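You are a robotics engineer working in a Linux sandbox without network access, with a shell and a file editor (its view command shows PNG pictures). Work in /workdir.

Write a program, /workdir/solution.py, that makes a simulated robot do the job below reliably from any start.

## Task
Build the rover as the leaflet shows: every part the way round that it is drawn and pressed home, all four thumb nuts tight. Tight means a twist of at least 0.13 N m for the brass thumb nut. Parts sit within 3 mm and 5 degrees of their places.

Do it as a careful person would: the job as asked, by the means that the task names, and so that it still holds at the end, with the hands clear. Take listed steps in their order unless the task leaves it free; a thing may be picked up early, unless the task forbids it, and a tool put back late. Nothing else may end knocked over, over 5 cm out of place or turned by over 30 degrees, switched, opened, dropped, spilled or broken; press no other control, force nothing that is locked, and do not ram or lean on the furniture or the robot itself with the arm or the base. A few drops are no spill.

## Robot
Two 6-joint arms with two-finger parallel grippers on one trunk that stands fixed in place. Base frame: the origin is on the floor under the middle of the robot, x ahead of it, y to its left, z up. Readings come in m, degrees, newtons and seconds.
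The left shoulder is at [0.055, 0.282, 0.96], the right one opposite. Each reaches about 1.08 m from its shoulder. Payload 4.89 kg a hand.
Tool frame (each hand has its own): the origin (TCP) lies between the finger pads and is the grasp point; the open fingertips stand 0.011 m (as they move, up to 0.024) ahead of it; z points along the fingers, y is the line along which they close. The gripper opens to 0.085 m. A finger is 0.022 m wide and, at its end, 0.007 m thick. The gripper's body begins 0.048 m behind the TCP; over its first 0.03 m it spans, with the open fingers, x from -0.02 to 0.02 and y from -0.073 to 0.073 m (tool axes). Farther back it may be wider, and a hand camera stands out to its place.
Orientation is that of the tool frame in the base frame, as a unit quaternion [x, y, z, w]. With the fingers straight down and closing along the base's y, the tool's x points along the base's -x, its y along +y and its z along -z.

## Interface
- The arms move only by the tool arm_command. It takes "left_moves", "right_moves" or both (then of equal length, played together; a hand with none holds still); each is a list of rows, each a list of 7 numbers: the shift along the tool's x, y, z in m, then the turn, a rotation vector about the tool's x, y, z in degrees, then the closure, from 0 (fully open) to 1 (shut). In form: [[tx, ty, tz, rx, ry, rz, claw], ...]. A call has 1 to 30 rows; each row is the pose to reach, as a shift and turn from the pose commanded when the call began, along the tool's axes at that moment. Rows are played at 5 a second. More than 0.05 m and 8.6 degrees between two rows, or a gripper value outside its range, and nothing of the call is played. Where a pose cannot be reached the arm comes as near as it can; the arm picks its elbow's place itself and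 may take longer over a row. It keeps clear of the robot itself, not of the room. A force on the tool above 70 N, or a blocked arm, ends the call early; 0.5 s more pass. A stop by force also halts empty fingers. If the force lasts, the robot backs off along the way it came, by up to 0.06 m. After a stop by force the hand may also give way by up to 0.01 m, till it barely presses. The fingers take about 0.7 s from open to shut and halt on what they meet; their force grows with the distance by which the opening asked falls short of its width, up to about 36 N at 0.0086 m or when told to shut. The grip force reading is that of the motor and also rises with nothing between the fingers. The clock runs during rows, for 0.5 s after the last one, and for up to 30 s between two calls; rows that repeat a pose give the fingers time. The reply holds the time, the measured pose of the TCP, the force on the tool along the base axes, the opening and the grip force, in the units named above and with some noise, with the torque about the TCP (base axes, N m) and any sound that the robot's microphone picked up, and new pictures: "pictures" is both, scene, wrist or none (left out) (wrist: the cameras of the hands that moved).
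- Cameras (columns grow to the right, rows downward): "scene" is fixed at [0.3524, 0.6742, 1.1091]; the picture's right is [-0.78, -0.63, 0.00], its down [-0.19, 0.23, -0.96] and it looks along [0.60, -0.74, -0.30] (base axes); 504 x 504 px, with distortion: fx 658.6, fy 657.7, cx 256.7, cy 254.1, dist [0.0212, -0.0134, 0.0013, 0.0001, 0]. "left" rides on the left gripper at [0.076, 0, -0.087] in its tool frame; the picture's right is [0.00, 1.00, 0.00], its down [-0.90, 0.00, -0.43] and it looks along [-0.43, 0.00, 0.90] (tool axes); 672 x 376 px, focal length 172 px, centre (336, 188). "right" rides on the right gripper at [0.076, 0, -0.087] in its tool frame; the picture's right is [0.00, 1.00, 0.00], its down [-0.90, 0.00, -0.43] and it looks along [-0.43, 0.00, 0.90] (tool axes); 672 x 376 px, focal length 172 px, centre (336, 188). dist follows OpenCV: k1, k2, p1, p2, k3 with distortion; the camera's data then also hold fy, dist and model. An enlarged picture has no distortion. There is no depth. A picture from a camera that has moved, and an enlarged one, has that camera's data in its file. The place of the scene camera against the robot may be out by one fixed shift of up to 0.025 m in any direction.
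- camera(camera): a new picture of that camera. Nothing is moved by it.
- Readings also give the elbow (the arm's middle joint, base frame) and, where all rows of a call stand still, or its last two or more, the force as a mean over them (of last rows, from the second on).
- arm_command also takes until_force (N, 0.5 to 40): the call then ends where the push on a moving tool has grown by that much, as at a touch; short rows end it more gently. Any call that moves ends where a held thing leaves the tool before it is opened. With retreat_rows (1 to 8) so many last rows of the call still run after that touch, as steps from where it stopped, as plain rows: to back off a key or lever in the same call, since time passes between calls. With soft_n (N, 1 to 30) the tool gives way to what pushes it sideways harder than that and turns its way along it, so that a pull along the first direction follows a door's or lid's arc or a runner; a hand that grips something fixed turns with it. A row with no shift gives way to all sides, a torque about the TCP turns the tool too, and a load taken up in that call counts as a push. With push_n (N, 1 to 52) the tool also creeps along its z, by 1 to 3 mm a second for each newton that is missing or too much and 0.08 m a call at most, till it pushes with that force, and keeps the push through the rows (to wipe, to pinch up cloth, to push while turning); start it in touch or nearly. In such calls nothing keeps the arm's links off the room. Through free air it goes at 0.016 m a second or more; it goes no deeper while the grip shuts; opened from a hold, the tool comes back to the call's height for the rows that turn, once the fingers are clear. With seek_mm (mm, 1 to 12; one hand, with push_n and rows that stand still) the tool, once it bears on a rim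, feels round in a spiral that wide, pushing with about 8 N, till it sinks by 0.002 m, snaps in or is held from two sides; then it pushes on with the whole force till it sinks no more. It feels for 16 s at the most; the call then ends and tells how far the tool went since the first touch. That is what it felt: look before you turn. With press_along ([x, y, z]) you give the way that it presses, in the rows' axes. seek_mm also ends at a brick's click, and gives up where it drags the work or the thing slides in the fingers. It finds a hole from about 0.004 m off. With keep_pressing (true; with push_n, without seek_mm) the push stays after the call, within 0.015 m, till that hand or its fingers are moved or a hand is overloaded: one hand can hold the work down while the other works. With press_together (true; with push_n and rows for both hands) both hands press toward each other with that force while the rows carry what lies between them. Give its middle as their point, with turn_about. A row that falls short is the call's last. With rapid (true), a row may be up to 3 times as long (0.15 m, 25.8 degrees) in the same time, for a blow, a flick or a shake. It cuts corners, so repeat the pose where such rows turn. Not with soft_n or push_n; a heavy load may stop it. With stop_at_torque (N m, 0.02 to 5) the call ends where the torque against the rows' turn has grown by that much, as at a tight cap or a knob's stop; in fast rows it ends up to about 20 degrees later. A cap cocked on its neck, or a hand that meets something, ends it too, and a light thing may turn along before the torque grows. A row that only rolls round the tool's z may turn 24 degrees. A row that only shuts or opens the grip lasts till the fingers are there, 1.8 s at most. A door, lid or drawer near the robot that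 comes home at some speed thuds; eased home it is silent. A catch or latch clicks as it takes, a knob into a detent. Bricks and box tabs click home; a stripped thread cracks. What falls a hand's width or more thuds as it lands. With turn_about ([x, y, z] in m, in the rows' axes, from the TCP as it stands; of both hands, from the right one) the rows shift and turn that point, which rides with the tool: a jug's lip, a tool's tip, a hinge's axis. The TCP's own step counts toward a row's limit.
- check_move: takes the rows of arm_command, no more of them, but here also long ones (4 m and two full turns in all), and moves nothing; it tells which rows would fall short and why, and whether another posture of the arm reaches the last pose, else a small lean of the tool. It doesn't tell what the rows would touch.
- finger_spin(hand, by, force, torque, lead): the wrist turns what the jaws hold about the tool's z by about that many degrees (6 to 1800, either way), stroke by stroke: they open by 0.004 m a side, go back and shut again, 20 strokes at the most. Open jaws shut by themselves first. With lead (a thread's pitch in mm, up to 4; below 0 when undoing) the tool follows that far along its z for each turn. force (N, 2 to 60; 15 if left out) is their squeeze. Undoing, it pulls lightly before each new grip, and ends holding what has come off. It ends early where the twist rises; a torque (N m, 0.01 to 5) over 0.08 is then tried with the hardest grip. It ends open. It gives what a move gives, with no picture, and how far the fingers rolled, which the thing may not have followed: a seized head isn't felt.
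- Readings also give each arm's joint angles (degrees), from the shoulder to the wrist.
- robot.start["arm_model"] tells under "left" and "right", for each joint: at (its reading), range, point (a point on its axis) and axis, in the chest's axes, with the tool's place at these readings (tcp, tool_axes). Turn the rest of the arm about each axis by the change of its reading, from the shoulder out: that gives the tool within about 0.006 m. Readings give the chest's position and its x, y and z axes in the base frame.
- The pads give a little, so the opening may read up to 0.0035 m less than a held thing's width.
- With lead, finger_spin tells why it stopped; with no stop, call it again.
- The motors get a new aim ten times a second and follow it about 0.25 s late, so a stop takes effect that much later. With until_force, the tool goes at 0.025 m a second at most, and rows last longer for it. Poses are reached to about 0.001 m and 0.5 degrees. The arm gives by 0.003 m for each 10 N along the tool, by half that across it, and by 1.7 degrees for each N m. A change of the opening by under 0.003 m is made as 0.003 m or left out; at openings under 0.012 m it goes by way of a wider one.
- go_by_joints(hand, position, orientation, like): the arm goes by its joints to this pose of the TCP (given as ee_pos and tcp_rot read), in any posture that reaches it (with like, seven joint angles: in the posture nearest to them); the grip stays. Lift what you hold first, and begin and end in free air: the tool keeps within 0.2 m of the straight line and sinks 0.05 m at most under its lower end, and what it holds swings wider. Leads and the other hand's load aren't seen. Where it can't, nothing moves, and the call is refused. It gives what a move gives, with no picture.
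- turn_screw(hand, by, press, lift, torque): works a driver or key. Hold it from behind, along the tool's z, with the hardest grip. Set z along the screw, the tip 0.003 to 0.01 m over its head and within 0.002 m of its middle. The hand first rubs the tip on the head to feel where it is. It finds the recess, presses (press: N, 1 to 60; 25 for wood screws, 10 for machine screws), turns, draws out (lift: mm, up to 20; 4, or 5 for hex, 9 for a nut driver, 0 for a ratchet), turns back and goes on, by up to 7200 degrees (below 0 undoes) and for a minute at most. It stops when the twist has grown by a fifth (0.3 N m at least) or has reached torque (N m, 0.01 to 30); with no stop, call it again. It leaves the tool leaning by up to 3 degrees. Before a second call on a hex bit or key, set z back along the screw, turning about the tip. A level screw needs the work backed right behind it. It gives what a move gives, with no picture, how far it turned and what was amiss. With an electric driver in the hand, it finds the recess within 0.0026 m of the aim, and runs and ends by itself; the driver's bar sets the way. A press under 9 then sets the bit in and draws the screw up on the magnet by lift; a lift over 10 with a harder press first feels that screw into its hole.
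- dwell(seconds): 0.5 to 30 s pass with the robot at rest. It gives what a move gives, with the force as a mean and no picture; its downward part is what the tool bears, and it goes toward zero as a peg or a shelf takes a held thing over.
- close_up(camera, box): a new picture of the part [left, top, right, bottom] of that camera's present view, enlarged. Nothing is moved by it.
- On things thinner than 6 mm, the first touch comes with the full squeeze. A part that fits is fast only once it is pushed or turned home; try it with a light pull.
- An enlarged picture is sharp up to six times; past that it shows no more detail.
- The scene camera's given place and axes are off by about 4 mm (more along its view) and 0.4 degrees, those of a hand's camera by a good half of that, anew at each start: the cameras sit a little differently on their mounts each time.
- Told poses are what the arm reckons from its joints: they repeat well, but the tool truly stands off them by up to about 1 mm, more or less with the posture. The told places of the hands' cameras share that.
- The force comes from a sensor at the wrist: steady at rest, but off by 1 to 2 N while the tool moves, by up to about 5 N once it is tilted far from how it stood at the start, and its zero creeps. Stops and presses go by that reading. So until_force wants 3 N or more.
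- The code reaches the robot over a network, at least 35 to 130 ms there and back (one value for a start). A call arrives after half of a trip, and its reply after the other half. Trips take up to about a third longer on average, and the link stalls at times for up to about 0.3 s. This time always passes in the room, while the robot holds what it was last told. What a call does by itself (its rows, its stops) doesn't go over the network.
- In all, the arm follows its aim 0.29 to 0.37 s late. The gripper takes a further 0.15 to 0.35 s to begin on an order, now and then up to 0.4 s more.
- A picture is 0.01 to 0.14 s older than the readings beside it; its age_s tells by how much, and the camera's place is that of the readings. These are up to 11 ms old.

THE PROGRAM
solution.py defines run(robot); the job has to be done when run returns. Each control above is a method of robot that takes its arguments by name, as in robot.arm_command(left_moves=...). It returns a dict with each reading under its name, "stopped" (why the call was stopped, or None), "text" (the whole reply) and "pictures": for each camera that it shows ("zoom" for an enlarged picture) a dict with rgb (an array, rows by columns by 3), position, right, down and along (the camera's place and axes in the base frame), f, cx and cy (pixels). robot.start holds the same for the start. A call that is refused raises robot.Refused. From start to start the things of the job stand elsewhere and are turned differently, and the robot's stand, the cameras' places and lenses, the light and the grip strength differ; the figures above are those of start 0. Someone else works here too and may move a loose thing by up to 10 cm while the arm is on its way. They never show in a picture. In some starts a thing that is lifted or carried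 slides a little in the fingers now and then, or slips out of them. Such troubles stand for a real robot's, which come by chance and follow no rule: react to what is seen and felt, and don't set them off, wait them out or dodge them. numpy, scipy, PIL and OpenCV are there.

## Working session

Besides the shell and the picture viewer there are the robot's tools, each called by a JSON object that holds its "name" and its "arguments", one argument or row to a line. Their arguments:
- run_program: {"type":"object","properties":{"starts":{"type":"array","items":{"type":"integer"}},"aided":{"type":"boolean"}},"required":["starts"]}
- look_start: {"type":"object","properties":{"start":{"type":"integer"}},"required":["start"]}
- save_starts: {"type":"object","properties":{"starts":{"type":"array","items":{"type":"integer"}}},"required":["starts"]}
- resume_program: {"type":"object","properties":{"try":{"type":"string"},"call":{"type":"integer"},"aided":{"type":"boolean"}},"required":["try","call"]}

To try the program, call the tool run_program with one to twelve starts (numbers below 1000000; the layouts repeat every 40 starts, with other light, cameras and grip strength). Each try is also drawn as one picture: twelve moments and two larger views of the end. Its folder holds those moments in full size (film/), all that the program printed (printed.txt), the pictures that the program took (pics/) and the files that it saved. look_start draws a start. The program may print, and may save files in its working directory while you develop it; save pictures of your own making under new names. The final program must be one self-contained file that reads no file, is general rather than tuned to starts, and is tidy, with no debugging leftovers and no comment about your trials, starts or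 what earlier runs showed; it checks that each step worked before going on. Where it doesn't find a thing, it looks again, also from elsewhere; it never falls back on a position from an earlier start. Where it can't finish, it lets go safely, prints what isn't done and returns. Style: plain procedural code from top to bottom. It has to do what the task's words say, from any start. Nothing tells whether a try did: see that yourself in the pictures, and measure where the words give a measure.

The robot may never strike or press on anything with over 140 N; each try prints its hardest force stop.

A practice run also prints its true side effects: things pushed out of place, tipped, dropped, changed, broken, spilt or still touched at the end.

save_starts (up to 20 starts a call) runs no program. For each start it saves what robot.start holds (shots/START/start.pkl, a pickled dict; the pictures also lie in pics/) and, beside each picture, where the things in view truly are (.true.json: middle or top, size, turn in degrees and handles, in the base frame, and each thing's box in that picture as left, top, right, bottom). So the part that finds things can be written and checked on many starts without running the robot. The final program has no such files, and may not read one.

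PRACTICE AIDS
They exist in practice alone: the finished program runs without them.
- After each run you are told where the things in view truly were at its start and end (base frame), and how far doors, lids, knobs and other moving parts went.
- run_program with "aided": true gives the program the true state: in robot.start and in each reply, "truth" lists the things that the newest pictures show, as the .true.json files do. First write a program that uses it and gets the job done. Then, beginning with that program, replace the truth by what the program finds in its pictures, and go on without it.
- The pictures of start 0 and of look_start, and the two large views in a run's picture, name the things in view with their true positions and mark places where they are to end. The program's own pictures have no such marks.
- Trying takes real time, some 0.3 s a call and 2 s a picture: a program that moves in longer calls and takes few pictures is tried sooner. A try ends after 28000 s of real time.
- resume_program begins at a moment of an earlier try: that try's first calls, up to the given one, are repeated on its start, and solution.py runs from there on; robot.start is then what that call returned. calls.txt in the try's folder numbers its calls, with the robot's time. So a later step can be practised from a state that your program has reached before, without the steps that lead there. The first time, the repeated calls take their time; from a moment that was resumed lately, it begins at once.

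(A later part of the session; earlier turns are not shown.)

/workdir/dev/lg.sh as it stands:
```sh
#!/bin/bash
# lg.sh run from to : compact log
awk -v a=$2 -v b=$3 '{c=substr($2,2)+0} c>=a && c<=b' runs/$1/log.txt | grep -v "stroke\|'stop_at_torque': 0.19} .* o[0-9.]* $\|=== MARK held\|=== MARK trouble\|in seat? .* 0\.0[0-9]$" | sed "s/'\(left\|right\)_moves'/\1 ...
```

{"name": "run_program", "arguments": {
  "starts": [70,54,75,120]
}}

```text
start 70: the program ran to its end; ended at 1330 s after 690 calls; force stops 0; side effects: none; picture: runs/032_start70/film.png
truly, at the start (base frame, m): rover chassis middle [0.896, 0.042, 0.767], turned -71.0 degrees; orange nine volt battery middle [0.807, 0.438, 0.753], turned 154.0 degrees; white spacer middle [0.853, 0.422, 0.759], turned -67.0 degrees; white spacer middle [0.853, 0.256, 0.759], turned -162.0 degrees; white spacer middle [0.743, 0.336, 0.759], turned 14.0 degrees; white spacer middle [0.872, 0.351, 0.759], turned 133.0 degrees; teal deck middle [0.955, 0.261, 0.759], turned -19.0 degrees; red-ended gear motor middle [0.959, 0.428, 0.756], turned 112.0 degrees; rover wheel middle [0.791, 0.338, 0.773], turned -91.0 degrees; blue-ended gear motor middle [0.812, -0.107, 0.756], turned -89.0 degrees; rover wheel middle [0.812, -0.163, 0.773], turned -84.0 degrees; red bumper middle [0.871, -0.166, 0.752], turned -94.0 degrees; brass thumb nut middle [1.024, -0.047, 0.745], turned 7.0 degrees; brass thumb nut middle [0.761, 0.059, 0.745], turned 163.0 degrees; brass thumb nut middle [0.771, -0.28, 0.75], turned 61.0 degrees; brass thumb nut middle [0.906, -0.22, 0.75], turned -11.0 degrees
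truly, at the end (base frame, m): rover chassis middle [0.824, 0.034, 0.767], turned -2.0 degrees; orange nine volt battery middle [0.825, 0.06, 0.765], turned -2.0 degrees; white spacer middle [0.864, 0.11, 0.771], turned 144.0 degrees; white spacer middle [0.79, 0.111, 0.771], turned 114.0 degrees; white spacer middle [0.86, -0.009, 0.771], turned -14.0 degrees; white spacer middle [0.787, -0.007, 0.771], turned 38.0 degrees; teal deck middle [0.825, 0.042, 0.792], turned -2.0 degrees; red-ended gear motor middle [0.784, 0.061, 0.768], turned -2.0 degrees; rover wheel middle [0.767, 0.042, 0.769], turned -94.0 degrees; blue-ended gear motor middle [0.866, 0.059, 0.768], turned -2.0 degrees; rover wheel middle [0.882, 0.038, 0.769], turned -134.0 degrees; red bumper middle [0.822, -0.042, 0.767], turned 178.0 degrees; brass thumb nut middle [0.79, 0.111, 0.793], turned -114.0 degrees; brass thumb nut middle [0.864, 0.109, 0.793], turned 94.0 degrees; brass thumb nut middle [0.86, -0.009, 0.793], turned 54.0 degrees; brass thumb nut middle [0.786, -0.007, 0.793], turned -36.0 degrees
Mishap: the blue motor is not where it was
The rover is built.

start 54: the program ran to its end; ended at 1302 s after 651 calls; force stops 0; side effects: none; picture: runs/032_start54/film.png
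truly, at the start (base frame, m): rover chassis middle [0.9, 0.063, 0.767], turned 1.0 degrees; orange nine volt battery middle [0.787, 0.344, 0.753], turned -149.0 degrees; white spacer middle [0.851, 0.411, 0.754], turned -6.0 degrees; white spacer middle [0.864, 0.32, 0.759], turned -91.0 degrees; white spacer middle [0.89, 0.222, 0.759], turned -104.0 degrees; white spacer middle [0.879, 0.193, 0.759], turned -44.0 degrees; teal deck middle [0.982, 0.265, 0.764], turned 8.0 degrees; red-ended gear motor middle [0.797, 0.211, 0.756], turned -91.0 degrees; rover wheel middle [0.797, 0.267, 0.773], turned -92.0 degrees; blue-ended gear motor middle [0.796, -0.158, 0.756], turned -93.0 degrees; rover wheel middle [0.793, -0.214, 0.773], turned -90.0 degrees; red bumper middle [0.895, -0.156, 0.752], turned -28.0 degrees; brass thumb nut middle [0.957, -0.102, 0.745], turned 50.0 degrees; brass thumb nut middle [0.739, -0.004, 0.745], turned 15.0 degrees; brass thumb nut middle [0.957, -0.313, 0.75], turned -124.0 degrees; brass thumb nut middle [0.877, -0.267, 0.75], turned -117.0 degrees
truly, at the end (base frame, m): rover chassis middle [0.816, 0.063, 0.767], turned 180.0 degrees; orange nine volt battery middle [0.816, 0.037, 0.765], turned 180.0 degrees; white spacer middle [0.853, -0.014, 0.771], turned -103.0 degrees; white spacer middle [0.854, 0.105, 0.771], turned -153.0 degrees; white spacer middle [0.779, -0.013, 0.771], turned 155.0 degrees; white spacer middle [0.779, 0.105, 0.771], turned 44.0 degrees; teal deck middle [0.816, 0.055, 0.792], turned 180.0 degrees; red-ended gear motor middle [0.857, 0.037, 0.768], turned 179.0 degrees; rover wheel middle [0.758, 0.057, 0.769], turned 97.0 degrees; blue-ended gear motor middle [0.775, 0.037, 0.768], turned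 180.0 degrees; rover wheel middle [0.874, 0.057, 0.769], turned 113.0 degrees; red bumper middle [0.816, 0.139, 0.767], turned 0.0 degrees; brass thumb nut middle [0.779, 0.105, 0.793], turned -41.0 degrees; brass thumb nut middle [0.853, 0.105, 0.793], turned 1.0 degrees; brass thumb nut middle [0.853, -0.013, 0.793], turned -106.0 degrees; brass thumb nut middle [0.779, -0.013, 0.793], turned 119.0 degrees
The rover is built.

start 75: the program ran to its end; ended at 1271 s after 672 calls; force stops 0; side effects: none; picture: runs/032_start75/film.png
truly, at the start (base frame, m): rover chassis middle [0.891, 0.041, 0.767], turned -129.0 degrees; orange nine volt battery middle [0.785, 0.343, 0.753], turned -122.0 degrees; white spacer middle [0.835, 0.168, 0.754], turned -127.0 degrees; white spacer middle [0.877, 0.309, 0.759], turned 100.0 degrees; white spacer middle [0.743, 0.395, 0.759], turned -127.0 degrees; white spacer middle [0.886, 0.239, 0.759], turned -2.0 degrees; teal deck middle [0.966, 0.252, 0.764], turned -174.0 degrees; red-ended gear motor middle [0.794, 0.223, 0.756], turned -90.0 degrees; rover wheel middle [0.793, 0.279, 0.773], turned -91.0 degrees; blue-ended gear motor middle [0.791, -0.157, 0.756], turned -91.0 degrees; rover wheel middle [0.79, -0.213, 0.773], turned -90.0 degrees; red bumper middle [0.871, -0.147, 0.752], turned 174.0 degrees; brass thumb nut middle [0.749, -0.044, 0.745], turned 130.0 degrees; brass thumb nut middle [0.965, -0.109, 0.745], turned -122.0 degrees; brass thumb nut middle [0.991, -0.242, 0.75], turned -70.0 degrees; brass thumb nut middle [0.931, -0.304, 0.75], turned -156.0 degrees
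truly, at the end (base frame, m): rover chassis middle [0.816, -0.015, 0.767], turned 177.0 degrees; orange nine volt battery middle [0.815, -0.041, 0.765], turned 177.0 degrees; white spacer middle [0.781, 0.029, 0.771], turned -140.0 degrees; white spacer middle [0.775, -0.089, 0.771], turned 53.0 degrees; white spacer middle [0.855, 0.025, 0.771], turned -153.0 degrees; white spacer middle [0.849, -0.092, 0.771], turned -113.0 degrees; teal deck middle [0.816, -0.023, 0.792], turned 178.0 degrees; red-ended gear motor middle [0.856, -0.043, 0.768], turned 177.0 degrees; rover wheel middle [0.758, -0.018, 0.769], turned 89.0 degrees; blue-ended gear motor middle [0.774, -0.039, 0.768], turned 177.0 degrees; rover wheel middle [0.874, -0.024, 0.769], turned 100.0 degrees; red bumper middle [0.82, 0.061, 0.767], turned 177.0 degrees; brass thumb nut middle [0.855, 0.025, 0.793], turned 109.0 degrees; brass thumb nut middle [0.776, -0.089, 0.793], turned 43.0 degrees; brass thumb nut middle [0.781, 0.029, 0.793], turned -139.0 degrees; brass thumb nut middle [0.85, -0.093, 0.793], turned -145.0 degrees
Mishap: the bumper cannot be brought to its seat from where it lay
The rover is built.

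start 120: the program ran to its end; ended at 1650 s after 921 calls; force stops 0; side effects: none; picture: runs/032_start120/film.png
truly, at the start (base frame, m): rover chassis middle [0.879, -0.015, 0.767], turned -172.0 degrees; orange nine volt battery middle [0.783, 0.331, 0.753], turned 87.0 degrees; white spacer middle [0.871, 0.236, 0.759], turned 122.0 degrees; white spacer middle [0.842, 0.328, 0.759], turned 159.0 degrees; white spacer middle [0.805, 0.277, 0.759], turned -19.0 degrees; white spacer middle [0.95, 0.143, 0.759], turned -139.0 degrees; teal deck middle [0.957, 0.248, 0.764], turned 0.0 degrees; red-ended gear motor middle [0.807, 0.162, 0.756], turned -90.0 degrees; rover wheel middle [0.807, 0.218, 0.773], turned -93.0 degrees; blue-ended gear motor middle [0.761, -0.077, 0.751], turned 118.0 degrees; rover wheel middle [0.807, -0.258, 0.773], turned -89.0 degrees; red bumper middle [0.864, -0.2, 0.752], turned 15.0 degrees; brass thumb nut middle [0.958, -0.181, 0.751], turned 72.0 degrees; brass thumb nut middle [0.956, -0.251, 0.75], turned -18.0 degrees; brass thumb nut middle [0.771, -0.36, 0.75], turned -12.0 degrees; brass thumb nut middle [0.912, -0.38, 0.751], turned -166.0 degrees
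truly, at the end (base frame, m): rover chassis middle [0.824, -0.036, 0.767], turned 180.0 degrees; orange nine volt battery middle [0.824, -0.062, 0.765], turned 180.0 degrees; white spacer middle [0.787, 0.006, 0.771], turned 123.0 degrees; white spacer middle [0.851, 0.215, 0.751], turned 142.0 degrees; white spacer middle [0.861, 0.006, 0.771], turned -58.0 degrees; white spacer middle [0.786, -0.111, 0.771], turned 146.0 degrees; teal deck middle [0.957, 0.248, 0.764], turned 0.0 degrees; red-ended gear motor middle [0.865, -0.062, 0.768], turned 180.0 degrees; rover wheel middle [0.766, -0.042, 0.769], turned -94.0 degrees; blue-ended gear motor middle [0.783, -0.062, 0.768], turned 180.0 degrees; rover wheel middle [0.882, -0.042, 0.769], turned -104.0 degrees; red bumper middle [0.824, 0.04, 0.767], turned -1.0 degrees; brass thumb nut middle [0.958, -0.181, 0.751], turned 72.0 degrees; brass thumb nut middle [0.956, -0.251, 0.75], turned -18.0 degrees; brass thumb nut middle [0.771, -0.36, 0.75], turned -12.0 degrees; brass thumb nut middle [0.912, -0.38, 0.751], turned -166.0 degrees
Mishap: the battery is not home
Mishap: the spacer slipped in the fingers
Mishap: the spacer was not found
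Mishap: the spacer was not found
Mishap: the spacer is not where it was
Mishap: the fingers missed the spacer
Mishap: the fingers missed the spacer
Mishap: the spacer was not found
Mishap: the spacer was not found
Mishap: the spacer is not where it was
Mishap: the spacer is not where it was
Mishap: the spacer was not found
Stopped, as it went wrong 10 times. Not built in: spacer, deck, nut, board, sensor, lamp
```

```bash
cd /workdir; grep -n "TROUBLE" runs/032_start120/log.txt | cut -c1-100; dev/lg.sh 032_start120 380 930 210 | grep -v "rover in stock" | head -120
```

```text
49: 171 c99 TROUBLE the battery is not home
247: 615 c359 TROUBLE the spacer slipped in the fingers
273: 757 c440 TROUBLE the spacer was not found
282: 870 c499 TROUBLE the spacer was not found
291: 964 c549 TROUBLE the spacer is not where it was
303:1048 c598 TROUBLE the fingers missed the spacer
314:1115 c643 TROUBLE the fingers missed the spacer
326:1255 c711 TROUBLE the spacer was not found
335:1368 c770 TROUBLE the spacer was not found
343:1448 c816 TROUBLE the spacer is not where it was
353:1531 c861 TROUBLE the spacer is not where it was
362:1632 c920 TROUBLE the spacer was not found
 623 c386 stock tan 42 lea 33 whi 29 cha 100 dec 44 boa 32 sen 47 lam 46 nut 41 nut 47 nut 45 nut 41 | doubtful spa 29 spa 33 spa 27 spa 25 spa 25
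 641 c391 examine spacer [948.7 143.1 762.7] [12.2 -0.1 2.9] -> [950. 143.2 758.6] [38.5 0. -0. ] [0.52 0.51]
 647 c395 examine spacer [1016.1 200.6 750.5] [ 120.6 85.1 -119.5] -> [1015.9 201.5 750.9] [ 119.7 79.7 -115.9] [0.22]
 658 c399 examine spacer [752.7 251.6 753.1] [ 14.8 88.2 -13.5] -> [752.1 251.4 750.1] [ 0.1 90. 0. ] [0.21]
 672 c403 examine spacer [752.4 332.2 752.6] [ 107.5 83.7 -108.1] -> [752. 332.3 751.3] [ 110.9 82.9 -111.7] [0.16]
 693 c412 examine spacer [950. 143.2 758.6] [38.5 0. -0. ] -> [950. 143.1 758.3] [0.5 0. 0. ] [0.51 0.51 0.51]
 693 c412 plan left 3.6 35 tilts [15, 15] [ -0. 3.6 -21.4] [ 90. 0. -15.]
 703 c414 pick spacer left width 12.9 26.9 last look [0.1 0.3 0.1] [-0. 0. 0.] 0.43
 706 c415 > {left: 8, uf: 6} F[0.0, 0.0, 0.6] T[0.0, 0.02, 0.03] o27.3 
 708 c416 gripped [ 0.1 0.2 -0.6] [0. 0. 0.1] 12.9
 712 c419 hold spacer [0. 0. 0.] [-0. 0. 0.2] 0.49 slid [ 0.7 -0. -1. ] [-0. 0. -0.7] 0.50
 712 c420 rover [823.2 -35.1 739.7] [-0.1 0.1 0.1] 0.61
 715 c421 lined up [-0.02 0.09 41.06]
 717 c422 > {left: 5, uf: 12} F[0.5, 1.1, 1.5] T[-0.13, 0.08, -0.02] o12.9 
 717 c422 went in [ 0.21 -0.01 25.35] [0.5, 1.1, 1.5]
 719 c423 > {left: 6, uf: 12} F[0.2, 0.5, 2.9] T[-0.03, 0.04, -0.01] o12.9 
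 719 c423 pressed [ 0.31 0.29 -0.25] [0.2, 0.5, 2.9]
 722 c426 rover [823.5 -35.1 739.8] [-0.2 0.1 0.1] 0.60
 722 c427 seated [-0.3 0.1 -0.1] [-0. -0.9 -0.2] 0.38 []
 722 c427 === MARK spacer cpu 196 real 1252
 757 c440 TROUBLE the spacer was not found
 778 c467 stock tan 42 lea 33 whi 29 cha 100 dec 40 boa 33 sen 45 lam 46 nut 49 nut 48 nut 46 nut 44 | doubtful spa 28 spa 28 spa 27 spa 26
 795 c471 examine spacer [961.8 338.2 749.9] [-2.1 86. 92.1] -> [963.7 338.8 750.3] [89.8 90. 0. ] [0.11]
 806 c475 examine spacer [751.3 242.3 749.3] [ 113.4 80. -116.1] -> [751. 242.6 749.6] [-100.2 69.8 101.5] [0.22]
 818 c479 examine spacer [752.1 225.9 752. ] [ 139.8 84.8 -141.8] -> [751.1 225.2 752.2] [-91.7 54.1 92.6] [0.14]
 832 c483 examine spacer [1013.7 197.1 755.6] [ 120.5 84.9 -119.1] -> [1012.5 198.4 755.9] [ 0.2 90. 0. ] [0.21]
 870 c499 TROUBLE the spacer was not found
 892 c526 stock tan 42 lea 33 whi 29 cha 100 dec 47 boa 33 sen 42 lam 48 nut 46 nut 48 nut 45 nut 42 | doubtful spa 28 spa 28 spa 26 spa 23
 915 c531 examine spacer [1014.6 182.6 755.3] [124.1 84.8 57.9] -> [1014.4 182.8 755.2] [-179.7 90. 0. ] [0.18]
 926 c535 examine spacer [ 757.6 -262. 752.5] [ 91.7 77.9 -90.2] -> [ 756.3 -261.8 752.7] [ 87.8 77.6 -87.8] [0.14]
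 938 c539 examine spacer [753.2 240.2 752.7] [ 115.3 83.3 -118.8] -> [759. 210.1 796.4] [-124.4 63.5 125.6] [0.26 0.37]
 964 c549 examine spacer [759. 210.1 796.4] [-124.4 63.5 125.6] -> [759.9 210.9 798.2] [ 125.1 56. -133.2] [0.17]
 964 c549 TROUBLE the spacer is not where it was
 979 c576 stock tan 42 lea 33 whi 29 cha 100 dec 51 boa 32 sen 51 lam 55 nut 51 nut 50 nut 51 nut 41 | doubtful spa 30 spa 29 spa 27 spa 26
 999 c580 examine spacer [1012.4 310.9 754.4] [ 31.3 81.6 -32.9] -> [1010.7 310.7 756.6] [ 31.4 80.5 -34.8] [0.14]
1010 c584 examine spacer [1011.5 276.1 758. ] [ 136.1 83.9 -135.2] -> [1012. 310.7 758.3] [-152.2 68.9 -13.2] [0.21 0.34]
1027 c592 examine spacer [1012. 310.7 758.3] [-152.2 68.9 -13.2] -> [1013.3 280.4 754.4] [-33.7 76.9 24.2] [0.18 0.31]
1027 c592 rough left 30 6.43501228728428 [-1.7 20.9 3.1] [ 49.5 -78.2 -160.9]
1041 c594 pick spacer left width 30 44 last look [-1.7 0.2 -0.2] [-0. 0. 0.] 0.23
1044 c595 > {left: 8, uf: 6} F[0.2, -0.1, 1.1] T[0.0, 0.03, 0.03] o43.2 
1045 c596 gripped [-0.2 0.5 0. ] [ 0.2 0. -0.1] 0.0
1048 c598 TROUBLE the fingers missed the spacer
1056 c625 stock tan 42 lea 33 whi 29 cha 100 dec 39 boa 36 sen 46 lam 58 nut 33 nut 51 nut 40 nut 51 | doubtful spa 20 spa 33 spa 28 spa 25 spa 25
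1080 c629 examine spacer [1010.8 280.4 758.4] [-17.5 76.7 7.9] -> [1011.5 318. 761.1] [-147.4 60. -13.6] [0.15 0.36]
1097 c637 examine spacer [1011.5 318. 761.1] [-147.4 60. -13.6] -> [1013.3 290.2 755.1] [ -43.3 78.8 -144. ] [0.16 0.33]
1097 c637 rough left 30 6.289819546264174 [ 2.1 21. -1.9] [-53. 81.5 21.9]
1108 c639 pick spacer left width 30 44 last look [-2.6 0.1 -0.2] [-0. 0. 0.] 0.27
1110 c640 > {left: 8, uf: 6} F[0.7, 0.8, 1.3] T[-0.1, 0.08, -0.06] o43.5 
1112 c641 gripped [-0.2 -0.1 -0. ] [ 0.1 0.2 -0.1] 0.0
1115 c643 TROUBLE the fingers missed the spacer
1124 c670 stock tan 42 lea 33 whi 29 cha 100 dec 48 boa 29 sen 43 lam 45 nut 46 nut 41 nut 40 | doubtful nut 31 spa 29 nut 31 nut 19 spa 29 spa 27 spa 26 spa 26
1152 c674 relief 0.00
1152 c674 examine nut [ 772.8 -358.4 747.1] [ 5.8 0.6 -8.3] -> [ 770.9 -359.7 744.5] [15.9 0. -0. ] [0.55 0.55]
1160 c678 examine spacer [1014.6 291.5 752.9] [-83.1 76.5 -97.9] -> [1015.1 291.1 751.5] [-90.4 65. -89.2] [0.25]
1170 c682 examine spacer [751.9 335.5 751.5] [ 53.6 83.4 -51.9] -> [751.7 335.4 751.3] [ 7.3 78.5 -5.7] [0.11]
1182 c686 examine spacer [1018.1 144.1 750.7] [ 107.7 83.2 -106.8] -> [1021.7 143.5 744.6] [-1.6 90. 0. ] [0.1]
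1196 c690 examine spacer [754.2 245.7 756.5] [ 131.4 78.4 -135.6] -> [754.2 246.3 754. ] [ 142.6 74.7 -154.4] [0.13]
1209 c694 examine spacer [752.9 224. 753.1] [-43.7 82.3 46.6] -> [751.6 225.6 751.7] [ 82.9 73.7 -82.5] [0.17]
1255 c711 TROUBLE the spacer was not found
1279 c738 stock tan 42 lea 33 whi 29 cha 100 dec 46 boa 35 sen 46 lam 48 nut 52 nut 47 nut 45 nut 44 | doubtful spa 29 spa 27 spa 27 spa 26
1298 c742 examine spacer [959.4 338.6 750.8] [ 7.6 78.1 82.1] -> [959.8 339.5 750.1] [19.4 73.1 67.5] [0.11]
1310 c746 examine spacer [ 756.2 -265.4 748.5] [-97.4 74.8 97.5] -> [ 755.4 -263.6 747.3] [-114.6 53.3 117.3] [0.01]
1322 c750 examine spacer [751.6 243.9 750.5] [ 134.8 84.8 -137.6] -> [751.2 245.8 750.2] [ 164.9 84.2 -168.7] [0.24]
1333 c754 examine spacer [751.1 335.5 750.1] [ 46.2 84.6 -44.5] -> [750.7 335.3 745.7] [ 21. 79.1 -21. ] [-0.07]
1368 c770 TROUBLE the spacer was not found
1390 c797 stock tan 42 lea 33 whi 29 cha 100 dec 43 boa 29 sen 43 lam 45 nut 48 nut 37 nut 48 nut 41 | doubtful spa 30 spa 28 spa 27 spa 27
1413 c802 examine spacer [1015.3 198.5 753.5] [-99.9 75.6 102. ] -> [1015. 198. 752.3] [-90.4 78.1 90.6] [0.18]
1424 c806 examine spacer [752.1 226.9 751.2] [-107.8 85.2 108.7] -> [751.6 253.4 751.4] [ 0.2 90. 0. ] [0.24 0.34]
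1448 c816 examine spacer [751.6 253.4 751.4] [ 0.2 90. 0. ] -> [751.5 250.7 751.6] [-85.4 69.5 84.6] [0.26]
1448 c816 TROUBLE the spacer is not where it was
1467 c843 stock tan 42 lea 33 whi 29 cha 100 dec 43 boa 31 sen 52 lam 56 nut 52 nut 49 nut 46 nut 45 | doubtful spa 32 spa 31 spa 30 spa 30
1490 c847 examine spacer [1013.4 213.6 754.8] [-71.7 84.9 71.2] -> [1014.5 214.1 753.6] [ 0.1 90. 0. ] [0.22]
1501 c851 examine spacer [1013.7 253.6 752.9] [-169. 86.7 169.9] -> [1014. 297.9 753.8] [-161. 78.2 169.8] [0.16 0.32]
1520 c859 examine spacer [1014. 297.9 753.8] [-161. 78.2 169.8] -> [968.5 333. 797.5] [-89.9 90. 0. ] [0.21 0.4 ]
1520 c859 plan left 6.2 36 tilts [60, 30] [ -0. 8.4 -22.6] [-90. 0. 30.]
1531 c861 pick spacer left width 12.9 26.9 last look [ 0.1 0.1 -0. ] [-0. 0. 0.] 0.03
1531 c861 TROUBLE the spacer is not where it was
1539 c888 stock tan 42 lea 33 whi 29 cha 100 dec 41 boa 33 sen 50 lam 52 nut 38 nut 42 nut 46 nut 48 | doubtful spa 32 spa 27 spa 27 spa 22
1561 c892 examine spacer [ 756.2 -295.4 754. ] [-126.8 79.5 125.8] -> [ 754.1 -297.5 753.5] [-79. 56.3 75.6] [0.22]
1572 c896 examine spacer [ 756.2 -263.3 751.9] [-53.7 87.1 55.3] -> [ 755.2 -263. 744.4] [-79.4 46.7 72.8] [0.14]
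1582 c900 examine spacer [759.4 136.6 751.6] [-116.8 84.5 -153.8] -> [759.3 137.2 752.5] [-164. 78. -107.2] [0.13]
1594 c904 examine spacer [966.7 338.7 751.1] [-1.1 78.7 91.6] -> [968.4 339.6 749.7] [ 1.9 71.6 87.7] [0.15]
1632 c920 TROUBLE the spacer was not found
1650 c921 END cpu 694 real 2727
```

View /workdir/runs/032_start120/film.png

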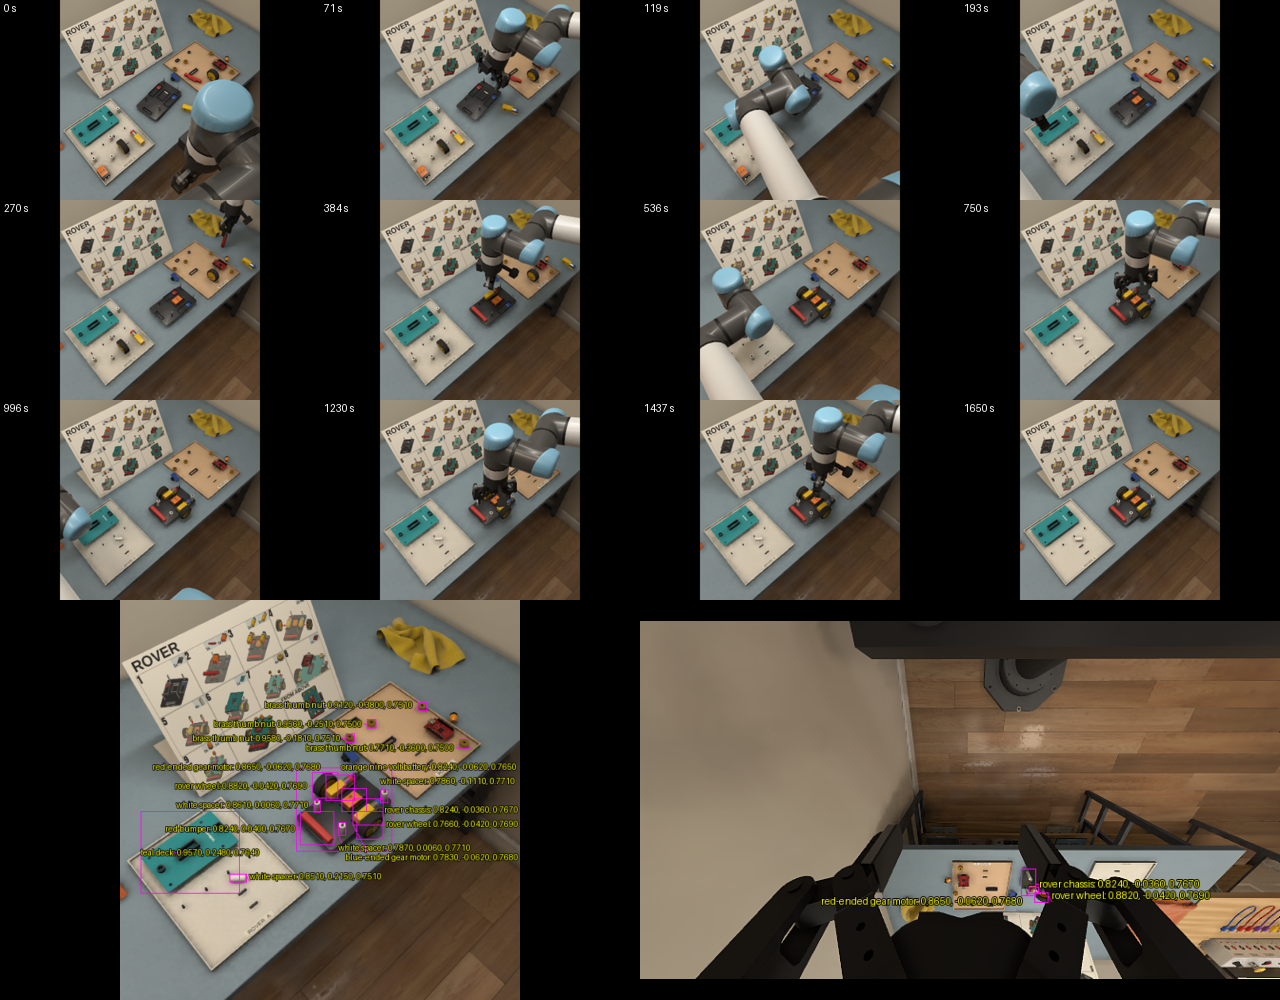

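```bash
cd /workdir; wc -l src/*.py dev/*.py | tail -80
```

```text
   108 src/a_geometry.py
   101 src/b_solids.py
   158 src/c_parts.py
   191 src/d_vision.py
   301 src/e_finding.py
   303 src/f_planning.py
   215 src/g_motion.py
   178 src/h_survey.py
   430 src/i_handling.py
   144 src/j_job.py
    12 dev/build.py
    36 dev/c1.py
    57 dev/core.py
    28 dev/data.py
    15 dev/det.py
    23 dev/e1.py
     4 dev/ed.py
    33 dev/exp0.py
    29 dev/f1.py
     8 dev/f2.py
   106 dev/fit0.py
    28 dev/kin0.py
    20 dev/kv.py
    52 dev/lib0.py
    21 dev/m1.py
    54 dev/m2.py
    15 dev/m3.py
    18 dev/m4.py
    25 dev/m5.py
    26 dev/m6.py
     6 dev/m7.py
    14 dev/m8.py
    19 dev/m9.py
    11 dev/mont.py
    47 dev/mot1.py
    47 dev/p1.py
    25 dev/p2.py
    14 dev/p3.py
    10 dev/p4.py
    12 dev/p5.py
    17 dev/p6.py
     6 dev/p7.py
    14 dev/p8.py
    28 dev/pf2.py
     4 dev/pf3.py
    10 dev/t1.py
    15 dev/t10.py
    18 dev/t11.py
    18 dev/t12.py
    26 dev/t13.py
    11 dev/t14.py
    23 dev/t15.py
     6 dev/t16.py
    12 dev/t17.py
    11 dev/t18.py
    19 dev/t19.py
    15 dev/t2.py
    23 dev/t3.py
    24 dev/t4.py
    22 dev/t5.py
     3 dev/t6.py
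    12 dev/t7.py
     8 dev/t8.py
     9 dev/t9.py
     8 dev/tb.py
     5 dev/v1.py
    19 dev/v2.py
     6 dev/v3.py
    56 dev/wrap.py
     5 dev/x1.py
    19 dev/x2.py
  3416 total
```

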